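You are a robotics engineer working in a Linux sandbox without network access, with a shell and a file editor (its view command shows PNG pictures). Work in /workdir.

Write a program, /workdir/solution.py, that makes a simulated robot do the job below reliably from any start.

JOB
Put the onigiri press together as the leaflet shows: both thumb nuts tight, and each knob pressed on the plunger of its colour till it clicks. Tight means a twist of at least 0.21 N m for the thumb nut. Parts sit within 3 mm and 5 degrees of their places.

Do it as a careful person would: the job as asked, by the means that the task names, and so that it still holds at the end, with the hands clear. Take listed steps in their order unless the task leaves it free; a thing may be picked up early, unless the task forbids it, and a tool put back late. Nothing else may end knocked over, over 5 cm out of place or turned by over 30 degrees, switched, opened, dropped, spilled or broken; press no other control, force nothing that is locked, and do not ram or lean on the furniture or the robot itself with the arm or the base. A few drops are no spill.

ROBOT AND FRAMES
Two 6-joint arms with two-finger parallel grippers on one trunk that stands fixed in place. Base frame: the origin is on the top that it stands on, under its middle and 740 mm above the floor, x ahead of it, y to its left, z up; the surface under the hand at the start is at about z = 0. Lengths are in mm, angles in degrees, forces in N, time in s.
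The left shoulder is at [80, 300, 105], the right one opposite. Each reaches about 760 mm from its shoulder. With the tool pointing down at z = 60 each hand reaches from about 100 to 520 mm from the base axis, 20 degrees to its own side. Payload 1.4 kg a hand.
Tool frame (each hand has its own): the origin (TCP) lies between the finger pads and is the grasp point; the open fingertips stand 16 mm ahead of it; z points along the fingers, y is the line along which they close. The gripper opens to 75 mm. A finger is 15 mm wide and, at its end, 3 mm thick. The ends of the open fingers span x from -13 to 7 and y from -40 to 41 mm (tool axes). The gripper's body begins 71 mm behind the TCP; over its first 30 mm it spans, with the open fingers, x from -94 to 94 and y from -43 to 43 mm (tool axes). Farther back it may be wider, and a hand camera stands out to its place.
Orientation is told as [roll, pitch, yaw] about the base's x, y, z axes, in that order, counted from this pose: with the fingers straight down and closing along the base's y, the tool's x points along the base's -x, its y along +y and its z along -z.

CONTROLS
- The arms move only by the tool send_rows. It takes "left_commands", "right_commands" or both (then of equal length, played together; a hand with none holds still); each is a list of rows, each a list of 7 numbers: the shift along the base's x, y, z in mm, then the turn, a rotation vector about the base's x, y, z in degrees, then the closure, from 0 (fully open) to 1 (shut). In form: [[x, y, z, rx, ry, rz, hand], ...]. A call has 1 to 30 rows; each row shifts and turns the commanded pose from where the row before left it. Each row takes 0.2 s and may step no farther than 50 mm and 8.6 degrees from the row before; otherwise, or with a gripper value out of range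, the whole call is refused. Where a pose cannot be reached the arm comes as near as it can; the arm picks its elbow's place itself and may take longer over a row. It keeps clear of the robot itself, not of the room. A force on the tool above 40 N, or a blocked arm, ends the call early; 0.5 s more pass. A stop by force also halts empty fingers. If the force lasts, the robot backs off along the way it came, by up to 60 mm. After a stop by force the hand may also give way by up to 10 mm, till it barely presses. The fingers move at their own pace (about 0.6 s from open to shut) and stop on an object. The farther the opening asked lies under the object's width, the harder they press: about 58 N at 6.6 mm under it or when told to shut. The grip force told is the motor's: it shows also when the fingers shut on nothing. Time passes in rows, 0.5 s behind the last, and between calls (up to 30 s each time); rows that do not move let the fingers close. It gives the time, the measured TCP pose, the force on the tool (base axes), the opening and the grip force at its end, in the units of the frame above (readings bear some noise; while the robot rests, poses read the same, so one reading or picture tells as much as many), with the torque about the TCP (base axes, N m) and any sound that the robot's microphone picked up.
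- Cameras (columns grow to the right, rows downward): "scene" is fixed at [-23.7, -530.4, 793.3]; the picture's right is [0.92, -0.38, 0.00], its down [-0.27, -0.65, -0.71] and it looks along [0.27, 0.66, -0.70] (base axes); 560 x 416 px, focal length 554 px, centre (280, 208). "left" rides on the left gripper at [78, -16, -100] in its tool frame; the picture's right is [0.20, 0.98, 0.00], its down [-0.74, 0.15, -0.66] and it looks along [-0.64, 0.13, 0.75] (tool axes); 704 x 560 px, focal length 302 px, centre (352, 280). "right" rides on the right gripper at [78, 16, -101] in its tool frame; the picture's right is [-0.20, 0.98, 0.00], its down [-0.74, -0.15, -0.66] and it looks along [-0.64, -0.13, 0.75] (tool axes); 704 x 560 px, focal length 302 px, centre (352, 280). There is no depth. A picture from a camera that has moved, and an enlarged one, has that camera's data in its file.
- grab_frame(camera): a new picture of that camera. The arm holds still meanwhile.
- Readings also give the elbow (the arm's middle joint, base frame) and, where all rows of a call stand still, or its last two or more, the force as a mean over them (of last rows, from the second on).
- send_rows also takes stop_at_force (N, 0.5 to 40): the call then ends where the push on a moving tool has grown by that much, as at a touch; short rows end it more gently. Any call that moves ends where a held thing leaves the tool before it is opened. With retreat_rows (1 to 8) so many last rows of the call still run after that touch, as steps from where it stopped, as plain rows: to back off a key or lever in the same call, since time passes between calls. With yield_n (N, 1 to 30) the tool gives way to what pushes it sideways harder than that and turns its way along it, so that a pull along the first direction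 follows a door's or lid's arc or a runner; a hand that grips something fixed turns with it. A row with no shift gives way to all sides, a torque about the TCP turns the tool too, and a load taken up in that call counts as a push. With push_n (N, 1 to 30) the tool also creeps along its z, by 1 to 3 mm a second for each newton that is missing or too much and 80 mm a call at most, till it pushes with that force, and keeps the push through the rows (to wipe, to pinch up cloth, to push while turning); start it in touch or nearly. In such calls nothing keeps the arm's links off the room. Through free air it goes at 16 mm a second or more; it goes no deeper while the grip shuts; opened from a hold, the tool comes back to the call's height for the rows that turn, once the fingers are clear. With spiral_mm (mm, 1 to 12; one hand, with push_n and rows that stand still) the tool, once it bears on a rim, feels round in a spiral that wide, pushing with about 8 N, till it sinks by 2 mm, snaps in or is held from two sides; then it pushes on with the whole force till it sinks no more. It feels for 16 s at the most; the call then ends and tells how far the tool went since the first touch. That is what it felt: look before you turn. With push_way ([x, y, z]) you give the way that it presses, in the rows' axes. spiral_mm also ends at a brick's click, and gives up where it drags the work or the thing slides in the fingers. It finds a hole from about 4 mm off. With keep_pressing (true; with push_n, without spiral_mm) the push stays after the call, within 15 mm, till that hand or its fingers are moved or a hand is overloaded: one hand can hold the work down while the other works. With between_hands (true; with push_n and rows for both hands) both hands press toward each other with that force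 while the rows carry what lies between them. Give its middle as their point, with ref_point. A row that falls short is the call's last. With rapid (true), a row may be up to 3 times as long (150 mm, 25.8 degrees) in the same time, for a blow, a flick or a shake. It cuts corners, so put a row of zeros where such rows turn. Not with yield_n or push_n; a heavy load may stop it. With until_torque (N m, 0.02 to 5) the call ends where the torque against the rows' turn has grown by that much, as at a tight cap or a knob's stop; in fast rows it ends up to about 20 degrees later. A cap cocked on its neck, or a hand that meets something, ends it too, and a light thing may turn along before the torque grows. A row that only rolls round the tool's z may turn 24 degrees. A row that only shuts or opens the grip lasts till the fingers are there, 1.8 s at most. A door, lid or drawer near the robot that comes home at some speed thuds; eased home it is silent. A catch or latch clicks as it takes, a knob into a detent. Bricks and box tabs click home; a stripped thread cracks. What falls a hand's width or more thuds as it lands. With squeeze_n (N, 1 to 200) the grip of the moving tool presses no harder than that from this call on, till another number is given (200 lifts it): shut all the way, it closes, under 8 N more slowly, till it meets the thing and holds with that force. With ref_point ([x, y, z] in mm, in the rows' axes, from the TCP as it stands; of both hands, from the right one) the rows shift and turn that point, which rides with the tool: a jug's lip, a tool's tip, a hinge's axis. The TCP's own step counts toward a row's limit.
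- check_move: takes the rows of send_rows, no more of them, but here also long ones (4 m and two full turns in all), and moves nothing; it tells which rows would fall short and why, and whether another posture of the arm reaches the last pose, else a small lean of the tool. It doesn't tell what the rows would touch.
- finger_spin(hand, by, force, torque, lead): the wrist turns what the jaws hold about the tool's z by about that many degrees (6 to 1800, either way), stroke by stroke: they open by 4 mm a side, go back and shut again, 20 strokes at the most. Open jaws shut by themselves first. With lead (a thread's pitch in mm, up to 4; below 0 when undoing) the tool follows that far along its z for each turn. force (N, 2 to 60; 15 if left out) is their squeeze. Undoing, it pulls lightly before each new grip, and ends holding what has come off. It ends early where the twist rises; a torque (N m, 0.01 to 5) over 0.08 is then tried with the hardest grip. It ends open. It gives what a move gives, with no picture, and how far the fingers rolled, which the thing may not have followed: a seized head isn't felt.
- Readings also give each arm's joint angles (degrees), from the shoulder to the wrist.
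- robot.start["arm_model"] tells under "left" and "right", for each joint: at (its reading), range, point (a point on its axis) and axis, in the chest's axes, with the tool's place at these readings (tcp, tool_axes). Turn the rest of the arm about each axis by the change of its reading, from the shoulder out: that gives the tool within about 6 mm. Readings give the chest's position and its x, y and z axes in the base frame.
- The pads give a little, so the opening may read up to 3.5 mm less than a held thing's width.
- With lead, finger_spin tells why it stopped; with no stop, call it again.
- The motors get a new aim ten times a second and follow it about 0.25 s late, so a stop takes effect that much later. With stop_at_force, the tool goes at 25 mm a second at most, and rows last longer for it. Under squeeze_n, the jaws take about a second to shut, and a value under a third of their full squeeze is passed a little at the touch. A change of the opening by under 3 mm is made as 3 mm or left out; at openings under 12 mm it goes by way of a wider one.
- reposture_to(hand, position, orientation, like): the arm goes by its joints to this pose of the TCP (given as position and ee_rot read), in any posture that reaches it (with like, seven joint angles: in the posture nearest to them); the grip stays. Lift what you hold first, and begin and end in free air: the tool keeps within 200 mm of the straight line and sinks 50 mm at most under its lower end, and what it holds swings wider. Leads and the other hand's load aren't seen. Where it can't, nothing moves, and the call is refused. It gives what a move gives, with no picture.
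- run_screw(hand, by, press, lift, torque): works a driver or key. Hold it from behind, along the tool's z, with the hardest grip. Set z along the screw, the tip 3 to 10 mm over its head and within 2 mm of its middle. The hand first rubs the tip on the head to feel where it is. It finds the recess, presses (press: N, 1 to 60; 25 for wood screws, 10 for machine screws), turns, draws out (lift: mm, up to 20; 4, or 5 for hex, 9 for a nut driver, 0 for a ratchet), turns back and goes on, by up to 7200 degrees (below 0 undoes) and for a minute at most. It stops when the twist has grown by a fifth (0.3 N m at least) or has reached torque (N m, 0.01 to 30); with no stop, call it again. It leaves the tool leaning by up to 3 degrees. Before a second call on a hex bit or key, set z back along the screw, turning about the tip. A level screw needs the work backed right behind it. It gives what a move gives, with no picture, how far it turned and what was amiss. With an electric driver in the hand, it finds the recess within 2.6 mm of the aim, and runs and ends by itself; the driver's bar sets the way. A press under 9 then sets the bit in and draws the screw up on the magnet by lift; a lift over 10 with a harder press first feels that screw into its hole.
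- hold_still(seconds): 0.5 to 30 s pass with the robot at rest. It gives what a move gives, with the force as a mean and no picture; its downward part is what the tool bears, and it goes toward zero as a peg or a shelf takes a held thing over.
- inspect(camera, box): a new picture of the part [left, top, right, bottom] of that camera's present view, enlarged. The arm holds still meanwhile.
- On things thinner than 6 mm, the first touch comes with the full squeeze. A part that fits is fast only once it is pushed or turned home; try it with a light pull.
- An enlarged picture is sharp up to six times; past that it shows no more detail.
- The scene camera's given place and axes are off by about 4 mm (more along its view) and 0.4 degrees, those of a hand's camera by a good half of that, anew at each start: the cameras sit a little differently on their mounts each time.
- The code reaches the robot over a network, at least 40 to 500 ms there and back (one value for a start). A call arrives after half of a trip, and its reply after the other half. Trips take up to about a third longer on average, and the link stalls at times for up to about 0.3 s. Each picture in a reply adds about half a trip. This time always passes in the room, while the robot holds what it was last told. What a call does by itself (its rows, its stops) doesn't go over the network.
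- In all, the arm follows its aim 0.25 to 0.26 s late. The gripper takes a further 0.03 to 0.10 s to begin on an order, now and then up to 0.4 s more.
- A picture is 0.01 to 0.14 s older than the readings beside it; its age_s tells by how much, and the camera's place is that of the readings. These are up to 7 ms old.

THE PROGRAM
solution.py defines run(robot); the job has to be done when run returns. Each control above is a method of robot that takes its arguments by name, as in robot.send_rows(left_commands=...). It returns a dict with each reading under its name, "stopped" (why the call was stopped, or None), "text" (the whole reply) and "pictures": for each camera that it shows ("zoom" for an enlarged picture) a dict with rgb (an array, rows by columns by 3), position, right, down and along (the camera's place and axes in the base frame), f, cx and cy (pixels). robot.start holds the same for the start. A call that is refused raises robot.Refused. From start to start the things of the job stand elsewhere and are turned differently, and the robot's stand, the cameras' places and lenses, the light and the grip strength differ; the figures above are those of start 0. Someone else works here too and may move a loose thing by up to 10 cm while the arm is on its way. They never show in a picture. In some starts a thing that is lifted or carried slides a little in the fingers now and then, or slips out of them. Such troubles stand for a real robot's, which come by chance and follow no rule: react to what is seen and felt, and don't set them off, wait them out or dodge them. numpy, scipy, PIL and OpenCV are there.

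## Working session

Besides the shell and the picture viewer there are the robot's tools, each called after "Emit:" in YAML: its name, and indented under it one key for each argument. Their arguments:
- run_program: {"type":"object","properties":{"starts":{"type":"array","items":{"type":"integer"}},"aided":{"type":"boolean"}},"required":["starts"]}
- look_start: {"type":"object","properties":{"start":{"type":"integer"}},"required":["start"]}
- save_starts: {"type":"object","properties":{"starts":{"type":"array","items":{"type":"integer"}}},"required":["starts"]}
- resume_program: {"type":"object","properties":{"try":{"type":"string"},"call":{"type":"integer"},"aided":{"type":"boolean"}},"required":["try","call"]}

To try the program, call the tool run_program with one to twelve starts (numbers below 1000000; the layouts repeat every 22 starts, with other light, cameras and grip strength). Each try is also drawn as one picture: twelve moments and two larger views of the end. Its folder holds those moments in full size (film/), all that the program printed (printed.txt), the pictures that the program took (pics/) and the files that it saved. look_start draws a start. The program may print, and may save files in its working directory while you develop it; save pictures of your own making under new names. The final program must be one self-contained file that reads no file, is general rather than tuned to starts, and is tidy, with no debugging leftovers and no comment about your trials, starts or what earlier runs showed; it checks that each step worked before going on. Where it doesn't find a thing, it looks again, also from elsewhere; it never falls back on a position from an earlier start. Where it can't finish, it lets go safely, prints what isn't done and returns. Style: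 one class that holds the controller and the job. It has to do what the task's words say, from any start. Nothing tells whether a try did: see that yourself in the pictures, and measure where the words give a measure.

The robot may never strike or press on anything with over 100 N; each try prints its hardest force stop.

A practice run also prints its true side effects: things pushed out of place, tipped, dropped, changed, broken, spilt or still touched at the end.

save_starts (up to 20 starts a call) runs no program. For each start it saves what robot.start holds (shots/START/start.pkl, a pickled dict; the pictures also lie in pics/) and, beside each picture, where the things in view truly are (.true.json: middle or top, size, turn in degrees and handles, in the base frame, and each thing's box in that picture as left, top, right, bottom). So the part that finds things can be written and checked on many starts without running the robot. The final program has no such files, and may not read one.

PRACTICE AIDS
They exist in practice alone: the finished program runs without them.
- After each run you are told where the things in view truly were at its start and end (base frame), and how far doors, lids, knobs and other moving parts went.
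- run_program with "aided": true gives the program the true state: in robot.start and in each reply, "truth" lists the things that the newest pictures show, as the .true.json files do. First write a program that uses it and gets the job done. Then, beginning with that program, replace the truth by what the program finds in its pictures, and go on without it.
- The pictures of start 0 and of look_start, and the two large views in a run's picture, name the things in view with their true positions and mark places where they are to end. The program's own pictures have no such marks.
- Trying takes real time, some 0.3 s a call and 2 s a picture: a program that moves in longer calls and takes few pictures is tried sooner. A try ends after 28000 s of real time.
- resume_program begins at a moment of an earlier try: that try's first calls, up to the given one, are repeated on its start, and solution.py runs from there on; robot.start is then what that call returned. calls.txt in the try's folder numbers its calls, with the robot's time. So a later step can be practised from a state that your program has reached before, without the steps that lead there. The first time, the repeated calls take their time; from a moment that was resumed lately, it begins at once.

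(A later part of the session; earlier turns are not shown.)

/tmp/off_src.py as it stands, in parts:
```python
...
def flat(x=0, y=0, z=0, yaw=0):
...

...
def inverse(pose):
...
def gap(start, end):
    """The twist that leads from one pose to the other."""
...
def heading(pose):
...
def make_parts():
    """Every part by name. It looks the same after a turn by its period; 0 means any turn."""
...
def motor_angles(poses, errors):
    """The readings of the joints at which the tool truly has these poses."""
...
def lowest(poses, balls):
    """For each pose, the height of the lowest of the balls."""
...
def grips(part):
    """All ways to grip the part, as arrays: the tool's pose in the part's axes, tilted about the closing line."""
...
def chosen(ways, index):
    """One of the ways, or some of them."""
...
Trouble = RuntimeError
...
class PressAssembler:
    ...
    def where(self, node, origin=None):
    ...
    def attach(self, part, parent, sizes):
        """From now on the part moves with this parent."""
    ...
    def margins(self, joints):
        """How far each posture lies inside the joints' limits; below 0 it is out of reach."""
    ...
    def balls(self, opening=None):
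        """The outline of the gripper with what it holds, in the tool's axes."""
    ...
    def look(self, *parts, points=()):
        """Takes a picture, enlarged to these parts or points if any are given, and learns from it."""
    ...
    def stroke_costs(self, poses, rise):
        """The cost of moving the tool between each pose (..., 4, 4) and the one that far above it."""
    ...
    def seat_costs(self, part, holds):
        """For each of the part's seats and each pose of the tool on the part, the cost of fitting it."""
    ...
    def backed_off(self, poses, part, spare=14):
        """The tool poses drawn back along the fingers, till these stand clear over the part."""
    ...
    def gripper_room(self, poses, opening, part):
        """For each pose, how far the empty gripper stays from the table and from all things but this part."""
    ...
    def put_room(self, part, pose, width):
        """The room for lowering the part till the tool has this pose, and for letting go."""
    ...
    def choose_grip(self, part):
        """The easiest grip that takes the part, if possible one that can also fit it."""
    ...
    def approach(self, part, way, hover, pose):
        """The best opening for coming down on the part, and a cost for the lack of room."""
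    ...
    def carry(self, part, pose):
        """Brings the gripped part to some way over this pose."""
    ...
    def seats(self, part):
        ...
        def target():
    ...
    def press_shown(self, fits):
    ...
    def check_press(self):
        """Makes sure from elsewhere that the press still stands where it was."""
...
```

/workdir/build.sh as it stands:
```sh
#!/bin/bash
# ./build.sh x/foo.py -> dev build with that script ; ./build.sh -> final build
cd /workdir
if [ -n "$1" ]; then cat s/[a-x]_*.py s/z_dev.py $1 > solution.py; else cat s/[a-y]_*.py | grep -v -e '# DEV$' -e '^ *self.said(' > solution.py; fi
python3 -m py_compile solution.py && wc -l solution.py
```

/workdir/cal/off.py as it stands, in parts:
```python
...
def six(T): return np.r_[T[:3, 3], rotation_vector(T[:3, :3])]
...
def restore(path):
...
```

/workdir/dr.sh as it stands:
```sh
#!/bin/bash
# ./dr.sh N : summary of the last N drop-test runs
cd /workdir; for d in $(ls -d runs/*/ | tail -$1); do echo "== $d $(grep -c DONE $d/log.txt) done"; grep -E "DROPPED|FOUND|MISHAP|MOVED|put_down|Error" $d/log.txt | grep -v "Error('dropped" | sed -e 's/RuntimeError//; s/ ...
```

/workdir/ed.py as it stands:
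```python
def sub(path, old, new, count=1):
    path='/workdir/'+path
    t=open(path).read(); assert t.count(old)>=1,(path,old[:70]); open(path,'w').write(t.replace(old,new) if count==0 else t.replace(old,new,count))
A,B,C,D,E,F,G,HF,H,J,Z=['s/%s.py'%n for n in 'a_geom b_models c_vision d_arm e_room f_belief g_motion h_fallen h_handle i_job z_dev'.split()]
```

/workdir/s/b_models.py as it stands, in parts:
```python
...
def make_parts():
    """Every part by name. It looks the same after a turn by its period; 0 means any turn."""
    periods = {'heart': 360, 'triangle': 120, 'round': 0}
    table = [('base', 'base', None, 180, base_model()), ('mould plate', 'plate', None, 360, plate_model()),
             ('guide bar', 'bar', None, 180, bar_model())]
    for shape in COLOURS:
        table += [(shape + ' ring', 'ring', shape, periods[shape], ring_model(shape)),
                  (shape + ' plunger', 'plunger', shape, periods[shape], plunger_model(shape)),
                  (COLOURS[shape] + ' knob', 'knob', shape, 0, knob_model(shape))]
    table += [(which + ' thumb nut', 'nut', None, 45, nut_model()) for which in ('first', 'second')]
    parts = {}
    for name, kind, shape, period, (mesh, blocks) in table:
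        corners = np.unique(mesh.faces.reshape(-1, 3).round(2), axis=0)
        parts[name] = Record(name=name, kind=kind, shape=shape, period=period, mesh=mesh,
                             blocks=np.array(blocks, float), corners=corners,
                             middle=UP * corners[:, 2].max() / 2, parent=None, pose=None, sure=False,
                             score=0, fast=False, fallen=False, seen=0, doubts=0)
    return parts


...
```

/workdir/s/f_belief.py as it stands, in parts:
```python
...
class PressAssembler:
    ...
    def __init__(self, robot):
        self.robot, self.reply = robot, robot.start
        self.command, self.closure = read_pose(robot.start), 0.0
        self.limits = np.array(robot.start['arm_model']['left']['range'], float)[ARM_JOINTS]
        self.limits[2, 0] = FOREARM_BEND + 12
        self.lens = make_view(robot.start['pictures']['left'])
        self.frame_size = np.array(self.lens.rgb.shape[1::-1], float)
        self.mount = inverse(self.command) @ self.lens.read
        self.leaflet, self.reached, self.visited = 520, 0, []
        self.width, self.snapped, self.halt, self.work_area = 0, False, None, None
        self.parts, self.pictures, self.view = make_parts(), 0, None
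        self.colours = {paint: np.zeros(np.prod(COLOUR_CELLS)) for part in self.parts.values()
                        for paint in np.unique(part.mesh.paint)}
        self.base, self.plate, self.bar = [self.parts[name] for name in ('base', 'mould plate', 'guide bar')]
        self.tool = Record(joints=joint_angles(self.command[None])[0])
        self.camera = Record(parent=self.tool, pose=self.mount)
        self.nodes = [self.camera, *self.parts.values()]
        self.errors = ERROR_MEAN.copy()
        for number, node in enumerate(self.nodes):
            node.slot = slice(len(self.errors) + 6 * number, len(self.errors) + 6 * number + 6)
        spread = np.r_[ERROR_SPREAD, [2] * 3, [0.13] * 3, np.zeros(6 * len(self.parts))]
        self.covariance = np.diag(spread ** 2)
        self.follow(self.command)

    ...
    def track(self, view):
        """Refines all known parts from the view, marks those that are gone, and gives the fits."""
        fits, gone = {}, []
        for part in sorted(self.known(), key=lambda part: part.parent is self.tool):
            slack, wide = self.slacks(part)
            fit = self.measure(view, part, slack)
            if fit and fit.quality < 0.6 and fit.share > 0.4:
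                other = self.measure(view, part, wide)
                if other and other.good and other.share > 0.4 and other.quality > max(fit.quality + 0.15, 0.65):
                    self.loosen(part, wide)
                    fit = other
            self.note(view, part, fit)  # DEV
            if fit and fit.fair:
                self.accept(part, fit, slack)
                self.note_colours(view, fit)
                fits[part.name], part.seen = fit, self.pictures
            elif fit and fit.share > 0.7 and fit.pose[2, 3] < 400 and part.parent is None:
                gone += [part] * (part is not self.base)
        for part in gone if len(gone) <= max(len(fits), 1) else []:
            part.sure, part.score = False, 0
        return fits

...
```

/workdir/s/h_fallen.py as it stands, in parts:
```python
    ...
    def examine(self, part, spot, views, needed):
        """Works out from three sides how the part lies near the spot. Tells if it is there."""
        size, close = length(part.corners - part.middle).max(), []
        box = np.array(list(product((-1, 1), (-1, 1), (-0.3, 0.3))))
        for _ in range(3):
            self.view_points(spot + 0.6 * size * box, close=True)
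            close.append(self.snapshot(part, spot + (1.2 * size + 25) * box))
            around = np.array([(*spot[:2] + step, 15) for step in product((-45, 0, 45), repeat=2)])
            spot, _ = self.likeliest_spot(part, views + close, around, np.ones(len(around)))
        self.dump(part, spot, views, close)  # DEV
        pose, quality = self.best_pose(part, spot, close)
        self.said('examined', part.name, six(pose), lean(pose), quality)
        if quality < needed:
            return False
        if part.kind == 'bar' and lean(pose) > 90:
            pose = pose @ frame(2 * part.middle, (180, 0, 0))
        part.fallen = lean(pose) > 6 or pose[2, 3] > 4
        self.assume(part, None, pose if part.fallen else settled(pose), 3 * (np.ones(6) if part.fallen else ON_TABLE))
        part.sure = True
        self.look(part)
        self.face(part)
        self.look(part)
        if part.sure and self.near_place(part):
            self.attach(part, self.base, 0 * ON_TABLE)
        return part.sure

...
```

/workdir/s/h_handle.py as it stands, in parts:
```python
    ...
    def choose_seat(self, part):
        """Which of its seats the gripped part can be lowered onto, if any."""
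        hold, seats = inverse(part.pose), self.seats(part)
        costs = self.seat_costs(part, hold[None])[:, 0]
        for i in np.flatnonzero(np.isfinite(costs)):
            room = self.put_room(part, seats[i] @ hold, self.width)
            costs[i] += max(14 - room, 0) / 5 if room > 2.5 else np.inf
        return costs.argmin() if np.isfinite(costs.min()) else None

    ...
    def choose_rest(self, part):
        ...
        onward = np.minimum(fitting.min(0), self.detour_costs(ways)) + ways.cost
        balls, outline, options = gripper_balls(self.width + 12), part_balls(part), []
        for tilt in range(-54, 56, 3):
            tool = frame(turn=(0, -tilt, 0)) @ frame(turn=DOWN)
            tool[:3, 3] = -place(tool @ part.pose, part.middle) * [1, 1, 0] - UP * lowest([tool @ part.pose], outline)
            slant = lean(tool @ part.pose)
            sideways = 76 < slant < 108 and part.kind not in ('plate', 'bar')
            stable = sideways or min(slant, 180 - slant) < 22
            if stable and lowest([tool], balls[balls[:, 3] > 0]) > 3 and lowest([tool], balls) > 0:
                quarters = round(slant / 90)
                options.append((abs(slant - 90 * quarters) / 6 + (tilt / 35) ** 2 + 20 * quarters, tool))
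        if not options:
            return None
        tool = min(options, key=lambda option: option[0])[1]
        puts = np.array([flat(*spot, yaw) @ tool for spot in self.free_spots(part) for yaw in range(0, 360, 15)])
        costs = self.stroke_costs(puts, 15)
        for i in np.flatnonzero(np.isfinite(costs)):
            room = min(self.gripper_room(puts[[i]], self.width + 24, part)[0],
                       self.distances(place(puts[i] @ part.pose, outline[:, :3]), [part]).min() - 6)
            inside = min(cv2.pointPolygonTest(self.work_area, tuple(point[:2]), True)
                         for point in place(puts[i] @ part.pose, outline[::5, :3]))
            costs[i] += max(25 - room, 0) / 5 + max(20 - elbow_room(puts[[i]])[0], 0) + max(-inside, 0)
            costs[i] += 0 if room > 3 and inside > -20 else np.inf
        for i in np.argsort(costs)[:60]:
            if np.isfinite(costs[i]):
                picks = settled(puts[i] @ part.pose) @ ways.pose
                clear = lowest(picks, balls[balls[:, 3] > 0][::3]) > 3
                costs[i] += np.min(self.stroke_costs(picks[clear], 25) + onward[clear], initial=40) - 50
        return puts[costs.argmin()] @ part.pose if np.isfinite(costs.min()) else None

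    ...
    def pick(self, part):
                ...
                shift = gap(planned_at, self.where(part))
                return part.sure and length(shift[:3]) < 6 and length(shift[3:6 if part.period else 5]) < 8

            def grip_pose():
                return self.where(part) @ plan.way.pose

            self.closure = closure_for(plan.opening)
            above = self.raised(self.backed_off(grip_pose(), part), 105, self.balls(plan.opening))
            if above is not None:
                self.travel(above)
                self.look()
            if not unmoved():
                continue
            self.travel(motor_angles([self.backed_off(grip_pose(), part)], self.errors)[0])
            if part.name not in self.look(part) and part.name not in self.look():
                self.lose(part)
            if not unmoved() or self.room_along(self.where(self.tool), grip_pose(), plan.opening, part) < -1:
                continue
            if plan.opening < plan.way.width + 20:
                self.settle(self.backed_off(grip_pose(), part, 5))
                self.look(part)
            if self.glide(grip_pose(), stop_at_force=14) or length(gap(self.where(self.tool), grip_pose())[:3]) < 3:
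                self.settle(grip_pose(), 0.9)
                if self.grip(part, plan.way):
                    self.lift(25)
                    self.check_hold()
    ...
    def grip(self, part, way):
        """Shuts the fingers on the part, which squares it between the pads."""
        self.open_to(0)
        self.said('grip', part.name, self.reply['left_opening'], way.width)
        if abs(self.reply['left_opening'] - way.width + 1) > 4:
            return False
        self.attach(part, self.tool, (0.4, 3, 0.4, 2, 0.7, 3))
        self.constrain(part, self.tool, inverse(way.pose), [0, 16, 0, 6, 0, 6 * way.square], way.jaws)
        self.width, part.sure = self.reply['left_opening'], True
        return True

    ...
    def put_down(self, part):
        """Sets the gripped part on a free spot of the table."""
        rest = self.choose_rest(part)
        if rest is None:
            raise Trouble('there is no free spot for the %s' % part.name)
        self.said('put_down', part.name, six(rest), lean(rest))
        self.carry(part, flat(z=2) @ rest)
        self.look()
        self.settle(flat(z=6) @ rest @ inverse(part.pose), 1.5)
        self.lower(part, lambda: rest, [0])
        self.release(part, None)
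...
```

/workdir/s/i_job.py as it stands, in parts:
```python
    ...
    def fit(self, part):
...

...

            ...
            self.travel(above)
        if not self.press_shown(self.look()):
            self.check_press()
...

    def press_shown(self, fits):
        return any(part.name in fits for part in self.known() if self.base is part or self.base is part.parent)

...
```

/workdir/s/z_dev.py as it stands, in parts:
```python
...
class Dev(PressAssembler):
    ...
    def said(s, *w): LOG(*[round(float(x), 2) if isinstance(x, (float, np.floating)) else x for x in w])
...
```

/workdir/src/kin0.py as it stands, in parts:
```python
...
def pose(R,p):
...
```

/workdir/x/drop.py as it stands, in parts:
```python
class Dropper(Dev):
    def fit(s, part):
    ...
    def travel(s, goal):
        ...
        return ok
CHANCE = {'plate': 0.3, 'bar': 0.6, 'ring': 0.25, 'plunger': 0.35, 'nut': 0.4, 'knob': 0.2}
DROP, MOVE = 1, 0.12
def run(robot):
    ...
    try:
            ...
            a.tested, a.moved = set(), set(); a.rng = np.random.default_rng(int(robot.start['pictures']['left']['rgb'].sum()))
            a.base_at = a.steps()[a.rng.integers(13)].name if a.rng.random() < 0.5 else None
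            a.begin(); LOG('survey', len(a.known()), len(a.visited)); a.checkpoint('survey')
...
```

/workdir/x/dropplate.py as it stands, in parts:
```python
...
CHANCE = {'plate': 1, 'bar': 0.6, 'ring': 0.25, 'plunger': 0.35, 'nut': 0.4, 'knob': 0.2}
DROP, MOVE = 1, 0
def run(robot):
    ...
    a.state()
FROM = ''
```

Emit:
run_program:
  starts: [204,205,206,207,208,209,210,211]
  aided: true

```text
start 204: the program ran to its end; ended at 117 s after 82 calls; force stops 0; side effects: none; picture: runs/039_start204/film.png
truly, at the start (base frame, mm): onigiri press base middle [357.0, 344.0, 57.0], turned -97.0 degrees; mould plate middle [469.0, 393.0, 9.0], turned -93.0 degrees; heart ring middle [150.0, 489.0, 18.0], turned -68.0 degrees; heart plunger middle [298.0, 132.0, 45.0], turned -120.0 degrees; triangle ring middle [216.0, 292.0, 18.0], turned -127.0 degrees; triangle plunger middle [499.0, 134.0, 45.0], turned -119.0 degrees; round ring middle [148.0, 140.0, 18.0], turned -59.0 degrees; round plunger middle [240.0, 410.0, 45.0], turned 170.0 degrees; guide bar middle [540.0, 370.0, 6.0], turned -91.0 degrees; pink knob middle [69.0, 564.0, 15.0], turned 20.0 degrees; yellow knob middle [244.0, 568.0, 15.0], turned -159.0 degrees; green knob middle [179.0, 410.0, 15.0], turned -150.0 degrees; thumb nut middle [425.0, 611.0, 9.0], turned -179.0 degrees; thumb nut middle [320.0, 563.0, 9.0], turned -126.0 degrees; bento box middle [370.0, -225.0, 23.0], turned -90.0 degrees; folded blue t-shirt middle [205.0, 759.0, 30.0], turned -89.0 degrees
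truly, at the end (base frame, mm): onigiri press base middle [356.0, 344.0, 57.0], turned -97.0 degrees; mould plate middle [357.0, 345.0, 29.0], turned -97.0 degrees; heart ring middle [150.0, 489.0, 18.0], turned -68.0 degrees; heart plunger middle [298.0, 132.0, 45.0], turned -120.0 degrees; triangle ring middle [216.0, 292.0, 18.0], turned -127.0 degrees; triangle plunger middle [499.0, 134.0, 45.0], turned -119.0 degrees; round ring middle [148.0, 140.0, 18.0], turned -59.0 degrees; round plunger middle [240.0, 410.0, 45.0], turned 170.0 degrees; guide bar middle [540.0, 370.0, 6.0], turned -91.0 degrees; pink knob middle [69.0, 564.0, 15.0], turned 20.0 degrees; yellow knob middle [244.0, 568.0, 15.0], turned -159.0 degrees; green knob middle [179.0, 410.0, 15.0], turned -150.0 degrees; thumb nut middle [425.0, 611.0, 9.0], turned -179.0 degrees; thumb nut middle [320.0, 563.0, 9.0], turned -126.0 degrees; bento box middle [370.0, -225.0, 23.0], turned -90.0 degrees; bento lid middle [500.0, -225.0, 20.0], turned -92.0 degrees
Trying again, as dropped.
END True cpu 21

start 205: the program ran to its end; ended at 113 s after 83 calls; force stops 0; side effects: none; picture: runs/039_start205/film.png
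truly, at the start (base frame, mm): onigiri press base middle [367.0, 207.0, 57.0], turned -91.0 degrees; mould plate middle [467.0, 215.0, 9.0], turned -87.0 degrees; heart ring middle [247.0, 211.0, 18.0], turned -47.0 degrees; heart plunger middle [325.0, -35.0, 45.0], turned 144.0 degrees; triangle ring middle [243.0, 314.0, 18.0], turned 28.0 degrees; triangle plunger middle [113.0, 41.0, 45.0], turned -55.0 degrees; round ring middle [232.0, 43.0, 18.0], turned -149.0 degrees; round plunger middle [416.0, -22.0, 45.0], turned 173.0 degrees; guide bar middle [534.0, 220.0, 6.0], turned -89.0 degrees; pink knob middle [289.0, 389.0, 15.0], turned -176.0 degrees; yellow knob middle [76.0, 111.0, 15.0], turned 20.0 degrees; thumb nut middle [387.0, 407.0, 9.0], turned -104.0 degrees; thumb nut middle [165.0, 279.0, 9.0], turned 60.0 degrees; bento box middle [370.0, -375.0, 23.0], turned -90.0 degrees; green divider middle [320.0, -225.0, 25.0], turned -90.0 degrees; green divider middle [320.0, -185.0, 25.0], turned -90.0 degrees
truly, at the end (base frame, mm): onigiri press base middle [367.0, 207.0, 57.0], turned -91.0 degrees; mould plate middle [368.0, 206.0, 29.0], turned -91.0 degrees; heart ring middle [247.0, 211.0, 18.0], turned -47.0 degrees; heart plunger middle [325.0, -35.0, 45.0], turned 144.0 degrees; triangle ring middle [243.0, 314.0, 18.0], turned 28.0 degrees; triangle plunger middle [113.0, 41.0, 45.0], turned -55.0 degrees; round ring middle [232.0, 43.0, 18.0], turned -149.0 degrees; round plunger middle [416.0, -22.0, 45.0], turned 173.0 degrees; guide bar middle [534.0, 220.0, 6.0], turned -89.0 degrees; pink knob middle [289.0, 389.0, 15.0], turned -176.0 degrees; yellow knob middle [76.0, 111.0, 15.0], turned 20.0 degrees; thumb nut middle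 [387.0, 407.0, 9.0], turned -104.0 degrees; thumb nut middle [165.0, 279.0, 9.0], turned 60.0 degrees; pink band middle [240.0, -340.0, 50.0], turned -90.0 degrees; bento box middle [370.0, -375.0, 23.0], turned -90.0 degrees; green divider middle [320.0, -225.0, 25.0], turned -90.0 degrees
Trying again, as dropped.
END True cpu 18

start 206: the program ran to its end; ended at 86 s after 66 calls; force stops 0; side effects: none; picture: runs/039_start206/film.png
truly, at the start (base frame, mm): onigiri press base middle [357.0, 134.0, 57.0], turned -91.0 degrees; mould plate middle [457.0, 142.0, 9.0], turned -89.0 degrees; heart ring middle [251.0, 294.0, 18.0], turned -176.0 degrees; heart plunger middle [446.0, -40.0, 45.0], turned 6.0 degrees; triangle ring middle [160.0, 286.0, 18.0], turned 168.0 degrees; triangle plunger middle [280.0, -75.0, 45.0], turned 101.0 degrees; round ring middle [159.0, -95.0, 18.0], turned -132.0 degrees; round plunger middle [130.0, 89.0, 45.0], turned -65.0 degrees; guide bar middle [527.0, 91.0, 6.0], turned -87.0 degrees; pink knob middle [229.0, 97.0, 15.0], turned 28.0 degrees; yellow knob middle [250.0, 21.0, 15.0], turned -48.0 degrees; green knob middle [391.0, 360.0, 15.0], turned -5.0 degrees; thumb nut middle [112.0, 192.0, 9.0], turned 39.0 degrees; thumb nut middle [337.0, 324.0, 9.0], turned 133.0 degrees; green divider middle [320.0, -285.0, 25.0], turned -90.0 degrees; upper bento tier middle [455.0, -265.0, 26.0], turned -87.0 degrees
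truly, at the end (base frame, mm): onigiri press base middle [357.0, 134.0, 57.0], turned -91.0 degrees; mould plate middle [445.0, 147.0, 9.0], turned -90.0 degrees; heart ring middle [251.0, 294.0, 18.0], turned -176.0 degrees; heart plunger middle [446.0, -40.0, 45.0], turned 6.0 degrees; triangle ring middle [160.0, 286.0, 18.0], turned 168.0 degrees; triangle plunger middle [280.0, -75.0, 45.0], turned 101.0 degrees; round ring middle [159.0, -95.0, 18.0], turned -132.0 degrees; round plunger middle [130.0, 89.0, 45.0], turned -65.0 degrees; guide bar middle [527.0, 91.0, 6.0], turned -87.0 degrees; pink knob middle [229.0, 97.0, 15.0], turned 28.0 degrees; yellow knob middle [250.0, 21.0, 15.0], turned -48.0 degrees; green knob middle [391.0, 360.0, 15.0], turned -5.0 degrees; thumb nut middle [112.0, 192.0, 9.0], turned 39.0 degrees; thumb nut middle [337.0, 324.0, 9.0], turned 133.0 degrees; pink band middle [240.0, -440.0, 50.0], turned -90.0 degrees; green divider middle [320.0, -325.0, 25.0], turned -90.0 degrees
Trying again, as there is no free spot for the mould plate.
Trying again, as there is no free spot for the mould plate.
Trying again, as there is no free spot for the mould plate.
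Trying again, as there is no free spot for the mould plate.
Trying again, as there is no free spot for the mould plate.
Trying again, as there is no free spot for the mould plate.
Trying again, as there is no free spot for the mould plate.
Trying again, as there is no free spot for the mould plate.
Trying again, as there is no free spot for the mould plate.
Trying again, as there is no free spot for the mould plate.
END False cpu 16

start 207: the program ran to its end; ended at 139 s after 92 calls; force stops 0; side effects: none; picture: runs/039_start207/film.png
truly, at the start (base frame, mm): onigiri press base middle [350.0, 170.0, 57.0], turned -90.0 degrees; mould plate middle [474.0, 230.0, 9.0], turned 90.0 degrees; heart ring middle [232.0, 127.0, 18.0], turned -118.0 degrees; heart plunger middle [255.0, -14.0, 45.0], turned 172.0 degrees; triangle ring middle [370.0, -75.0, 18.0], turned -19.0 degrees; triangle plunger middle [194.0, 50.0, 45.0], turned 98.0 degrees; round ring middle [182.0, 249.0, 18.0], turned -72.0 degrees; round plunger middle [454.0, -69.0, 45.0], turned -78.0 degrees; guide bar middle [540.0, 170.0, 6.0], turned -91.0 degrees; pink knob middle [401.0, 346.0, 15.0], turned 42.0 degrees; yellow knob middle [190.0, 352.0, 15.0], turned -21.0 degrees; green knob middle [341.0, 384.0, 15.0], turned -35.0 degrees; thumb nut middle [263.0, 244.0, 9.0], turned -122.0 degrees; thumb nut middle [526.0, 392.0, 9.0], turned 99.0 degrees; green divider middle [320.0, -275.0, 25.0], turned -90.0 degrees; green divider middle [320.0, -235.0, 25.0], turned -90.0 degrees
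truly, at the end (base frame, mm): onigiri press base middle [350.0, 170.0, 57.0], turned -90.0 degrees; mould plate middle [351.0, 170.0, 29.0], turned -90.0 degrees; heart ring middle [232.0, 127.0, 18.0], turned -118.0 degrees; heart plunger middle [255.0, -14.0, 45.0], turned 172.0 degrees; triangle ring middle [370.0, -75.0, 18.0], turned -19.0 degrees; triangle plunger middle [194.0, 50.0, 45.0], turned 98.0 degrees; round ring middle [182.0, 249.0, 18.0], turned -72.0 degrees; round plunger middle [454.0, -69.0, 45.0], turned -78.0 degrees; guide bar middle [540.0, 170.0, 6.0], turned -91.0 degrees; pink knob middle [401.0, 346.0, 15.0], turned 42.0 degrees; yellow knob middle [190.0, 352.0, 15.0], turned -21.0 degrees; green knob middle [341.0, 384.0, 15.0], turned -35.0 degrees; thumb nut middle [263.0, 244.0, 9.0], turned -122.0 degrees; thumb nut middle [526.0, 392.0, 9.0], turned 99.0 degrees; pink band middle [240.0, -390.0, 50.0], turned -90.0 degrees; bento box middle [370.0, -425.0, 23.0], turned -90.0 degrees
Trying again, as dropped.
END True cpu 23

start 208: the program ran to its end; ended at 142 s after 118 calls; force stops 0; side effects: none; picture: runs/039_start208/film.png
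truly, at the start (base frame, mm): onigiri press base middle [350.0, 170.0, 57.0], turned -90.0 degrees; mould plate middle [472.0, 182.0, 9.0], turned -87.0 degrees; heart ring middle [117.0, 97.0, 18.0], turned -21.0 degrees; heart plunger middle [305.0, -56.0, 45.0], turned 21.0 degrees; triangle ring middle [201.0, 65.0, 18.0], turned -121.0 degrees; triangle plunger middle [140.0, 232.0, 45.0], turned -89.0 degrees; round ring middle [495.0, -57.0, 18.0], turned -170.0 degrees; round plunger middle [180.0, -124.0, 45.0], turned -56.0 degrees; guide bar middle [540.0, 170.0, 6.0], turned -91.0 degrees; pink knob middle [320.0, 394.0, 15.0], turned 74.0 degrees; yellow knob middle [271.0, 149.0, 15.0], turned -168.0 degrees; green knob middle [463.0, 328.0, 15.0], turned -14.0 degrees; thumb nut middle [241.0, 224.0, 9.0], turned -148.0 degrees; thumb nut middle [236.0, 345.0, 9.0], turned 118.0 degrees; green divider middle [320.0, -275.0, 25.0], turned -90.0 degrees; green divider middle [320.0, -235.0, 25.0], turned -90.0 degrees
truly, at the end (base frame, mm): onigiri press base middle [350.0, 170.0, 57.0], turned -90.0 degrees; mould plate middle [350.0, 170.0, 29.0], turned -90.0 degrees; heart ring middle [117.0, 97.0, 18.0], turned -21.0 degrees; heart plunger middle [305.0, -56.0, 45.0], turned 21.0 degrees; triangle ring middle [201.0, 65.0, 18.0], turned -121.0 degrees; triangle plunger middle [140.0, 232.0, 45.0], turned -89.0 degrees; round ring middle [495.0, -57.0, 18.0], turned -170.0 degrees; round plunger middle [180.0, -124.0, 45.0], turned -56.0 degrees; guide bar middle [540.0, 170.0, 6.0], turned -91.0 degrees; pink knob middle [320.0, 394.0, 15.0], turned 74.0 degrees; yellow knob middle [271.0, 149.0, 15.0], turned -168.0 degrees; green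 knob middle [463.0, 328.0, 15.0], turned -14.0 degrees; thumb nut middle [241.0, 224.0, 9.0], turned -148.0 degrees; thumb nut middle [236.0, 345.0, 9.0], turned 118.0 degrees; pink band middle [240.0, -390.0, 50.0], turned -90.0 degrees; bento box middle [370.0, -425.0, 23.0], turned -90.0 degrees
Trying again, as dropped.
END True cpu 20

start 209: the program ran to its end; ended at 152 s after 89 calls; force stops 0; side effects: none; picture: runs/039_start209/film.png
truly, at the start (base frame, mm): onigiri press base middle [360.0, 513.0, 57.0], turned -89.0 degrees; mould plate middle [467.0, 475.0, 9.0], turned -88.0 degrees; heart ring middle [233.0, 554.0, 18.0], turned -172.0 degrees; heart plunger middle [280.0, 212.0, 45.0], turned -177.0 degrees; triangle ring middle [158.0, 382.0, 18.0], turned -144.0 degrees; triangle plunger middle [197.0, 291.0, 45.0], turned -38.0 degrees; round ring middle [372.0, 227.0, 18.0], turned -85.0 degrees; round plunger middle [449.0, 293.0, 45.0], turned -163.0 degrees; guide bar middle [540.0, 470.0, 6.0], turned -91.0 degrees; pink knob middle [198.0, 637.0, 15.0], turned 158.0 degrees; yellow knob middle [248.0, 446.0, 15.0], turned -29.0 degrees; green knob middle [505.0, 641.0, 15.0], turned 178.0 degrees; thumb nut middle [60.0, 514.0, 9.0], turned -156.0 degrees; thumb nut middle [361.0, 696.0, 9.0], turned 90.0 degrees; bento box middle [370.0, -125.0, 23.0], turned -90.0 degrees; bento lid middle [500.0, -125.0, 20.0], turned -92.0 degrees
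truly, at the end (base frame, mm): onigiri press base middle [360.0, 513.0, 57.0], turned -89.0 degrees; mould plate middle [361.0, 513.0, 29.0], turned -89.0 degrees; heart ring middle [233.0, 554.0, 18.0], turned -172.0 degrees; heart plunger middle [280.0, 212.0, 45.0], turned -177.0 degrees; triangle ring middle [158.0, 382.0, 18.0], turned -144.0 degrees; triangle plunger middle [197.0, 291.0, 45.0], turned -38.0 degrees; round ring middle [372.0, 227.0, 18.0], turned -85.0 degrees; round plunger middle [449.0, 293.0, 45.0], turned -163.0 degrees; guide bar middle [540.0, 470.0, 6.0], turned -91.0 degrees; pink knob middle [198.0, 637.0, 15.0], turned 158.0 degrees; yellow knob middle [248.0, 446.0, 15.0], turned -29.0 degrees; green knob middle [505.0, 641.0, 15.0], turned 178.0 degrees; thumb nut middle [60.0, 514.0, 9.0], turned -156.0 degrees; thumb nut middle [361.0, 696.0, 9.0], turned 90.0 degrees; bento box middle [370.0, -125.0, 23.0], turned -90.0 degrees; bento lid middle [500.0, -125.0, 20.0], turned -92.0 degrees
Trying again, as dropped.
END True cpu 27

start 210: the program ran to its end; ended at 136 s after 83 calls; force stops 0; side effects: none; picture: runs/039_start210/film.png
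truly, at the start (base frame, mm): onigiri press base middle [356.0, 397.0, 57.0], turned 85.0 degrees; mould plate middle [468.0, 338.0, 9.0], turned -88.0 degrees; heart ring middle [241.0, 511.0, 18.0], turned -64.0 degrees; heart plunger middle [359.0, 140.0, 45.0], turned -152.0 degrees; triangle ring middle [191.0, 369.0, 18.0], turned -107.0 degrees; triangle plunger middle [160.0, 92.0, 45.0], turned -121.0 degrees; round ring middle [108.0, 181.0, 18.0], turned 23.0 degrees; round plunger middle [205.0, 257.0, 45.0], turned -118.0 degrees; guide bar middle [539.0, 381.0, 6.0], turned -91.0 degrees; pink knob middle [107.0, 528.0, 15.0], turned -21.0 degrees; yellow knob middle [301.0, 588.0, 15.0], turned -136.0 degrees; green knob middle [443.0, 586.0, 15.0], turned -123.0 degrees; thumb nut middle [534.0, 579.0, 9.0], turned 3.0 degrees; thumb nut middle [472.0, 480.0, 9.0], turned 86.0 degrees; bento box middle [370.0, -225.0, 23.0], turned -90.0 degrees; bento lid middle [500.0, -225.0, 20.0], turned -92.0 degrees
truly, at the end (base frame, mm): onigiri press base middle [356.0, 397.0, 57.0], turned 85.0 degrees; mould plate middle [357.0, 396.0, 29.0], turned -95.0 degrees; heart ring middle [241.0, 511.0, 18.0], turned -64.0 degrees; heart plunger middle [359.0, 140.0, 45.0], turned -152.0 degrees; triangle ring middle [191.0, 369.0, 18.0], turned -107.0 degrees; triangle plunger middle [160.0, 92.0, 45.0], turned -121.0 degrees; round ring middle [108.0, 181.0, 18.0], turned 23.0 degrees; round plunger middle [205.0, 257.0, 45.0], turned -118.0 degrees; guide bar middle [539.0, 381.0, 6.0], turned -91.0 degrees; pink knob middle [107.0, 528.0, 15.0], turned -21.0 degrees; yellow knob middle [301.0, 588.0, 15.0], turned -136.0 degrees; green knob middle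 [443.0, 586.0, 15.0], turned -123.0 degrees; thumb nut middle [534.0, 579.0, 9.0], turned 3.0 degrees; thumb nut middle [472.0, 480.0, 9.0], turned 86.0 degrees; bento box middle [370.0, -225.0, 23.0], turned -90.0 degrees; bento lid middle [500.0, -225.0, 20.0], turned -92.0 degrees
Trying again, as dropped.
END True cpu 20

start 211: the program ran to its end; ended at 126 s after 107 calls; force stops 0; side effects: none; picture: runs/039_start211/film.png
truly, at the start (base frame, mm): onigiri press base middle [358.0, 347.0, 57.0], turned -87.0 degrees; mould plate middle [468.0, 369.0, 9.0], turned -85.0 degrees; heart ring middle [158.0, 155.0, 18.0], turned 66.0 degrees; heart plunger middle [482.0, 170.0, 45.0], turned -121.0 degrees; triangle ring middle [249.0, 419.0, 18.0], turned -123.0 degrees; triangle plunger middle [153.0, 343.0, 45.0], turned 114.0 degrees; round plunger middle [267.0, 293.0, 45.0], turned -167.0 degrees; guide bar middle [540.0, 370.0, 6.0], turned -91.0 degrees; pink knob middle [153.0, 244.0, 15.0], turned -94.0 degrees; yellow knob middle [216.0, 522.0, 15.0], turned 95.0 degrees; green knob middle [325.0, 574.0, 15.0], turned 155.0 degrees; thumb nut middle [150.0, 580.0, 9.0], turned -143.0 degrees; thumb nut middle [452.0, 575.0, 9.0], turned 44.0 degrees; bento box middle [370.0, -225.0, 23.0], turned -90.0 degrees; folded blue t-shirt middle [205.0, 759.0, 30.0], turned -89.0 degrees; bento lid middle [500.0, -225.0, 20.0], turned -92.0 degrees
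truly, at the end (base frame, mm): onigiri press base middle [358.0, 347.0, 57.0], turned -87.0 degrees; mould plate middle [357.0, 348.0, 29.0], turned -87.0 degrees; heart ring middle [158.0, 155.0, 18.0], turned 66.0 degrees; heart plunger middle [482.0, 170.0, 45.0], turned -121.0 degrees; triangle ring middle [249.0, 419.0, 18.0], turned -123.0 degrees; triangle plunger middle [153.0, 343.0, 45.0], turned 114.0 degrees; round ring middle [118.0, 428.0, 18.0], turned 26.0 degrees; round plunger middle [267.0, 293.0, 45.0], turned -167.0 degrees; guide bar middle [540.0, 370.0, 6.0], turned -91.0 degrees; pink knob middle [153.0, 244.0, 15.0], turned -94.0 degrees; yellow knob middle [216.0, 522.0, 15.0], turned 95.0 degrees; green knob middle [325.0, 574.0, 15.0], turned 155.0 degrees; thumb nut middle [452.0, 575.0, 9.0], turned 44.0 degrees; bento box middle [370.0, -225.0, 23.0], turned -90.0 degrees; bento lid middle [500.0, -225.0, 20.0], turned -92.0 degrees; pink band middle [240.0, -190.0, 50.0], turned -90.0 degrees
Trying again, as dropped.
END True cpu 25
```

```bash
cd /workdir; ./dr.sh 8 150 4 | grep -v "^==" | head -20; cat > p.sh <<'E'
#!/bin/bash
# ./p.sh RUN FROM TO [width] : log lines of these calls
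awk -v a=$2 -v b=$3 '{n=substr($1,2)+0} n>=a && n<=b' /workdir/runs/$1/log.txt | grep -v -e "] lag" -e CHECKP | cut -c1-${4:-200}
E
chmod +x p.sh; ./p.sh 039_start206 18 42 170;  tail -16 runs/039_start206/log.txt | grep -e base -e plate -e errors
```

```text
[32 t53] DROPPED mould plate 0.84 [359.33 349.19 129.48]
[48 t75] FOUND mould plate (([395. , 363.33, 28.18]), 0) [[392.0, 360.0, 29.0]]
[35 t50] DROPPED mould plate 1.0 [369.47 205.41 130.34]
[49 t73] FOUND mould plate (([368.33, 207.63, 28.06]), 0) [[368.0, 207.0, 29.0]]
[33 t45] MISHAP ('there is no free spot for the mould plate') 
[43 t71] DROPPED mould plate 1 [352.31 166.92 129.48]
[57 t94] FOUND mould plate (([352.63, 168.18, 28.83]), 0) [[350.0, 170.0, 29.0]]
[58 t64] DROPPED mould plate 0.58 [364.2 163.5 153.92]
[76 t94] FOUND mould plate (([436.37, 145.74, 8.5 ]), 0) [[435.0, 148.0, 9.0]]
[41 t78] DROPPED mould plate 0.68 [368.36 518.46 134.34]
[55 t103] FOUND mould plate (([385.96, 526.88, 33.52]), 12) [[381.0, 521.0, 34.0]]
[31 t58] DROPPED mould plate 0.88 [364.18 392.31 132.39]
[47 t86] FOUND mould plate (([378.08, 395.23, 34.52]), 12) [[374.0, 402.0, 34.0]]
[49 t58] DROPPED mould plate 0.92 [363.58 348.11 129.76]
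[63 t80] FOUND mould plate (([359.26, 346.59, 29. ]), 0) [[358.0, 347.0, 29.0]]
[20 t32]   look x1.0 0.2s bas q0.72 v0.6; moupla q0.90 v0.9; guibar q0.93 v1.0; heaplu q0.95 v0.9; pinkno q0.87 v0.5; triplu q0.80 v0.6 c0.5; yelkno q0.88 v1.0; rourin q0
[22 t34]   look x1.5 0.1s moupla q0.84 v0.9; guibar q0.87 v0.5
[28 t39]   look x1.5 0.1s moupla q0.84 v0.9 s8; guibar q0.89 v0.4
[31 t44] grip mould plate 55.4 56.0
[33 t45]   look x1.4 0.1s moupla q0.76 v0.7
[33 t45] MISHAP RuntimeError('there is no free spot for the mould plate') | put_down:1843 < fit:1928 < fit:2247 < step:2131 < step:2238 < assemble:2144
[36 t49]   look x1.4 0.1s guibar q0.90 v0.3 c0.6; moupla q0.77 v0.7
[36 t49] MISHAP RuntimeError('there is no free spot for the mould plate') | put_down:1843 < fit:1928 < fit:2247 < step:2131 < step:2238 < assemble:2144
[39 t52]   look x1.4 0.2s guibar q0.92 v0.4; moupla q0.78 v0.7
[39 t52] MISHAP RuntimeError('there is no free spot for the mould plate') | put_down:1843 < recover:2105 < assemble:2143
[42 t55]   look x1.4 0.2s guibar q0.93 v0.5; moupla q0.77 v0.7
[42 t55] MISHAP RuntimeError('there is no free spot for the mould plate') | put_down:1843 < recover:2105 < assemble:2143
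[66 t86]      base sure [375.76 134.67  -0.06  -0.01   0.19 -90.68]
[66 t86]      mould plate sure [461.42 146.9    1.82  -2.7    4.28 -89.73]
[66 t86]     errors [-0.2   0.02 -0.51 -4.73 -1.64 -2.22  0.05  0.01  0.01 -3.23  2.69  0.64  0.28 -0.56  0.01 -0.05  0.02 -0.02  0.07 -0.03  0.04] cam [-0.71 -0.07 -1.16  0.14 -0.1  -0.1 ]
```

```bash
cd /workdir; grep -m1 "] plan" runs/039_start206/log.txt; cat > /tmp/v3.py <<'E'
import sys, pickle; sys.path.insert(0,'/workdir/cal')
from off import *
a=restore('039_start206/survey'); part=a.plate
a.allowed=lambda *x,**k: True
print(a.errors[:15], a.leaflet, six(a.where(a.base)), six(a.where(part)), six(a.where(a.bar)))
ways=grips(part); ways=chosen(ways,np.isfinite(a.stroke_costs(a.where(part)@ways.pose,8)))
sc=a.seat_costs(part,ways.pose)[0]; pc=a.stroke_costs(a.where(part)@ways.pose,8)
for i in np.argsort(sc+pc+ways.cost)[:14]:
    w=chosen(ways,i); p=a.where(part)@w.pose; s=a.seats(part)[0]@w.pose
    print(w.tilt, w.jaws[0,3], round(heading(w.jaws)), 'seat',round(sc[i],2),'pick',round(pc[i],2), 'room',round(a.put_room(part,s,w.width),1), a.approach(part,w,a.backed_off(p,part),p), 'margins', a.margins(motor_angles([s,flat(z=22)@s,p],a.errors)))
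g=a.choose_grip(part); print(g.way.tilt,g.way.jaws[0,3],g.cost)
E
python3 /tmp/v3.py
```

```text
[17 t27] plan mould plate 10 68.0 2.47
[-0.18  0.09 -0.58 -4.85 -1.56 -2.11  0.03  0.02  0.02 -3.41  2.1  -0.06  0.21 -0.56  0.01] 582.6372148658419 [376.46 134.2   -0.07  -0.04   0.07 -90.75] [476.32 142.37   0.07   0.1   -0.04 -89.27] [546.94  90.95   0.01  -0.05  -0.05  92.48]
5 0.0 0 seat 0.17 pick 0.25 room 4.5 (np.float64(68.0), np.float64(0.616618453819283)) margins [24.3  19.63 16.04]
10 0.0 0 seat 0.19 pick 0.24 room 4.5 (np.float64(68.0), np.float64(0.6247862108539799)) margins [27.1  22.38 19.18]
0 0.0 0 seat 0.17 pick 0.33 room 4.5 (np.float64(68.0), np.float64(0.6114098393763343)) margins [21.34 16.72 12.62]
15 0.0 0 seat 0.25 pick 0.28 room -0.2 (np.float64(68.0), np.float64(0.6353964417856133)) margins [29.74 24.98 22.07]
20 0.0 0 seat 0.32 pick 0.35 room -2.9 (np.float64(68.0), np.float64(0.6476048713391624)) margins [32.24 27.45 24.75]
-5 0.0 0 seat 0.23 pick 0.57 room 4.5 (np.float64(68.0), np.float64(0.5615477664122747)) margins [18.01 13.43  8.64]
25 0.0 0 seat 0.43 pick 0.44 room -5.1 (np.float64(68.0), np.float64(0.6602575160219978)) margins [34.61 29.79 27.24]
-15 0.0 180 seat 0.5 pick 0.42 room -4.5 (np.float64(68.0), np.float64(0.7838627091073722)) margins [12.49 12.52 15.24]
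-10 0.0 180 seat 0.54 pick 0.41 room 2.3 (np.float64(68.0), np.float64(0.7064952071946721)) margins [10.31 10.34 13.5 ]
-20 0.0 180 seat 0.52 pick 0.47 room -14.1 (np.float64(68.0), np.float64(0.9455504215870466)) margins [14.6  14.63 16.9 ]
5 -30.0 0 seat 0.17 pick 0.22 room 4.5 (np.float64(68.0), np.float64(0.7951817343626757)) margins [25.23 20.51 17.97]
0 -30.0 0 seat 0.17 pick 0.26 room 4.5 (np.float64(68.0), np.float64(0.7898472260384555)) margins [22.86 18.2  15.3 ]
10 -30.0 0 seat 0.2 pick 0.24 room 4.5 (np.float64(68.0), np.float64(0.8037474305315456)) margins [27.42 22.66 20.39]
10 30.0 0 seat 0.19 pick 0.26 room 3.8 (np.float64(68.0), np.float64(0.44522036383888874)) margins [26.38 21.7  17.36]
10 0.0 2.470016335602228
```

```bash
cd /workdir; python3 - <<'E'
from ed import *
sub(H, "room = self.put_room(part, seats[i] @ hold, self.width)", "room = self.put_room(part, flat(z=2.5) @ seats[i] @ hold, self.width)")
sub(H, "if stable and lowest([tool], balls[balls[:, 3] > 0]) > 3 and lowest([tool], balls) > 0:", "if stable and lowest([tool], balls[balls[:, 3] > 0]) > 3 and lowest([tool], balls) > -2.5:")
sub(H, "room = min(self.gripper_room(puts[[i]], self.width + 24, part)[0],", "room = min(self.gripper_room(flat(z=3.5) @ puts[[i]], self.width + 24, part)[0],")
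sub(H, """        if not options:
            return None
""", """        if not options:
            return part.came_from
""")
sub(H, "return puts[costs.argmin()] @ part.pose if np.isfinite(costs.min()) else None", "return puts[costs.argmin()] @ part.pose if np.isfinite(costs.min()) else part.came_from")
sub(H, """        if rest is None:
            raise Trouble('there is no free spot for the %s' % part.name)
""", "")
sub(H, """        self.attach(part, self.tool, (0.4, 3, 0.4, 2, 0.7, 3))
""", """        part.came_from = self.where(part)
        self.attach(part, self.tool, (0.4, 3, 0.4, 2, 0.7, 3))
""")
sub(H, """                    self.look(part)
                    return True
""", """                    self.look(part)
                    self.said('hold', gap(inverse(plan.way.pose), part.pose))
                    return True
""")
sub(B, "fallen=False, seen=0, doubts=0)", "fallen=False, seen=0, doubts=0, came_from=None)")
E
sed -i "s|^FROM = ''|FROM = '039_start206/survey'|; s/^DROP, MOVE = 1/DROP, MOVE = 0/" x/dropplate.py; ./build.sh x/dropplate.py; sed -i "s|^FROM = .*|FROM = ''|; s/^DROP, MOVE = 0/DROP, MOVE = 1/" x/dropplate.py; grep "CHECKPOINT survey" runs/039_start206/log.txt
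```

```text
2287 solution.py
[17 t27] CHECKPOINT survey call 17
```

Emit:
resume_program:
  try: "039_start206"
  call: 17
  aided: true

```text
start 206: the program ran to its end; ended at 74 s after 36 calls; force stops 0; side effects: none; picture: runs/040_start206/film.png
truly, at the start (base frame, mm): onigiri press base middle [357.0, 134.0, 57.0], turned -91.0 degrees; mould plate middle [457.0, 142.0, 9.0], turned -89.0 degrees; heart ring middle [251.0, 294.0, 18.0], turned -176.0 degrees; heart plunger middle [446.0, -40.0, 45.0], turned 6.0 degrees; triangle ring middle [160.0, 286.0, 18.0], turned 168.0 degrees; triangle plunger middle [280.0, -75.0, 45.0], turned 101.0 degrees; round ring middle [159.0, -95.0, 18.0], turned -132.0 degrees; round plunger middle [130.0, 89.0, 45.0], turned -65.0 degrees; guide bar middle [527.0, 91.0, 6.0], turned -87.0 degrees; pink knob middle [229.0, 97.0, 15.0], turned 28.0 degrees; yellow knob middle [250.0, 21.0, 15.0], turned -48.0 degrees; green knob middle [391.0, 360.0, 15.0], turned -5.0 degrees; thumb nut middle [112.0, 192.0, 9.0], turned 39.0 degrees; thumb nut middle [337.0, 324.0, 9.0], turned 133.0 degrees; green divider middle [320.0, -285.0, 25.0], turned -90.0 degrees; upper bento tier middle [455.0, -265.0, 26.0], turned -87.0 degrees
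truly, at the end (base frame, mm): onigiri press base middle [357.0, 134.0, 57.0], turned -91.0 degrees; mould plate middle [357.0, 134.0, 29.0], turned -90.0 degrees; heart ring middle [251.0, 294.0, 18.0], turned -176.0 degrees; heart plunger middle [446.0, -40.0, 45.0], turned 6.0 degrees; triangle ring middle [160.0, 286.0, 18.0], turned 168.0 degrees; triangle plunger middle [280.0, -75.0, 45.0], turned 101.0 degrees; round ring middle [159.0, -95.0, 18.0], turned -132.0 degrees; round plunger middle [130.0, 89.0, 45.0], turned -65.0 degrees; guide bar middle [527.0, 91.0, 6.0], turned -87.0 degrees; pink knob middle [229.0, 97.0, 15.0], turned 28.0 degrees; yellow knob middle [250.0, 21.0, 15.0], turned -48.0 degrees; green knob middle [391.0, 360.0, 15.0], turned -5.0 degrees; thumb nut middle [112.0, 192.0, 9.0], turned 39.0 degrees; thumb nut middle [337.0, 324.0, 9.0], turned 133.0 degrees; pink band middle [240.0, -440.0, 50.0], turned -90.0 degrees; green divider middle [320.0, -325.0, 25.0], turned -90.0 degrees
END True cpu 3
```

```bash
cd /workdir; ./p.sh $(ls runs | tail -1) 28 70 170 | grep -v "]      "
```

```text
[28 t39]   look x1.4 0.2s moupla q0.84 v0.9; guibar q0.90 v0.3
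[35 t47] grip mould plate 55.4 56.0
[37 t49]   look x1.4 0.1s moupla q0.76 v0.7
[37 t49] hold [ 1.77  0.05  0.39 -0.05 -0.17 -0.03]
[39 t53]   look x1.0 0.2s guibar q0.92 v1.0 c0.6; pinkno q0.84 v1.0; yelkno q0.86 v1.0; rourin q0.88 v1.0; rouplu q0.93 v0.5; moupla q0.86 v0.7
[41 t56]   look x1.0 0.2s bas q0.75 v0.9; pinkno q0.91 v0.5; triplu q0.80 v1.0; yelkno q0.89 v1.0; rourin q0.90 v0.4; moupla q0.89 v0.7
[43 t60]   look x1.0 0.2s guibar q0.92 v0.6 c0.5; pinkno q0.84 v1.0; yelkno q0.87 v0.7; rourin q0.90 v0.6; moupla q0.86 v0.7
[46 t63]   look x1.4 0.2s bas q0.88 v0.4; guibar q0.90 v0.6; yelkno q0.90 v0.3; moupla q0.79 v0.7
[46 t63] line_up mould plate 13 [ 0.02  0.44 -0.04 -0.18  0.32  0.2 ] hand [  -0.46    0.04   19.34    0.04 -170.14   -0.31]
[47 t65] lowered [-0.74 -0.61  0.6   0.17  0.04  0.12] [2.7, -1.9, 2.9] None
[50 t68]   look x1.5 0.2s bas q0.83 v0.6; moupla q0.84 v0.9; guibar q0.90 v0.5
[50 t68] confirm mould plate True [-0.67 -0.65  0.58 -0.05  0.02  0.31]
[50 t68] DONE mould plate wall 57
[53 t74]     errors [-0.19  0.03 -0.78 -4.63 -1.55 -2.17  0.05  0.04 -0.   -3.5   3.26  0.57  0.19 -0.49  0.01  0.    0.03 -0.03  0.02  0.    0.  ] cam [-0.66 -0.09 -1.02
```

```bash
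cd /workdir; python3 - <<'E'
from ed import *
sub(J, """        if above is not None:
            self.travel(above)
        if not self.press_shown(self.look()):
            self.check_press()
        self.carry(part, flat(z=entry) @ target())
        self.look()
""", """        if above is not None:
            self.travel(above)
            if not self.shows_press(self.look()) and self.shows_press(self.missed):
                self.check_press()
        self.carry(part, flat(z=entry) @ target())
        if not self.shows_press(self.look()):
            self.check_press()
            self.carry(part, flat(z=entry) @ target())
            self.look()
""")
sub(J, """    def press_shown(self, fits):
        return any(part.name in fits for part""", """    def shows_press(self, names):
        return any(part.name in names for part""")
sub(J, "self.press_shown(", "self.shows_press(", 0)
sub(F, "        fits, gone = {}, []\n", "        fits, gone, self.missed = {}, [], []\n")
sub(F, """            elif fit and fit.share > 0.7 and fit.pose[2, 3] < 400 and part.parent is None:
                gone += [part] * (part is not self.base)
""", """            elif fit and fit.share > 0.25:
                self.missed.append(part.name)
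                if fit.share > 0.7 and fit.pose[2, 3] < 400 and part.parent is None and part is not self.base:
                    gone.append(part)
""")
sub(F, "self.parts, self.pictures, self.view = make_parts(), 0, None", "self.parts, self.pictures, self.view, self.missed = make_parts(), 0, None, []")
s=open('x/drop.py').read()
s=s.replace("CHANCE = {'plate': 0.3, 'bar': 0.6, 'ring': 0.25, 'plunger': 0.35, 'nut': 0.4, 'knob': 0.2}","CHANCE = {'plate': 0.1, 'bar': 0.4, 'ring': 0.15, 'plunger': 0.25, 'nut': 0.25, 'knob': 0.12}").replace("a.rng.random() < 0.5 else None","a.rng.random() < 0.7 else None")
open('x/drop.py','w').write(s)
E
./build.sh x/drop.py
```

```text
2287 solution.py
```

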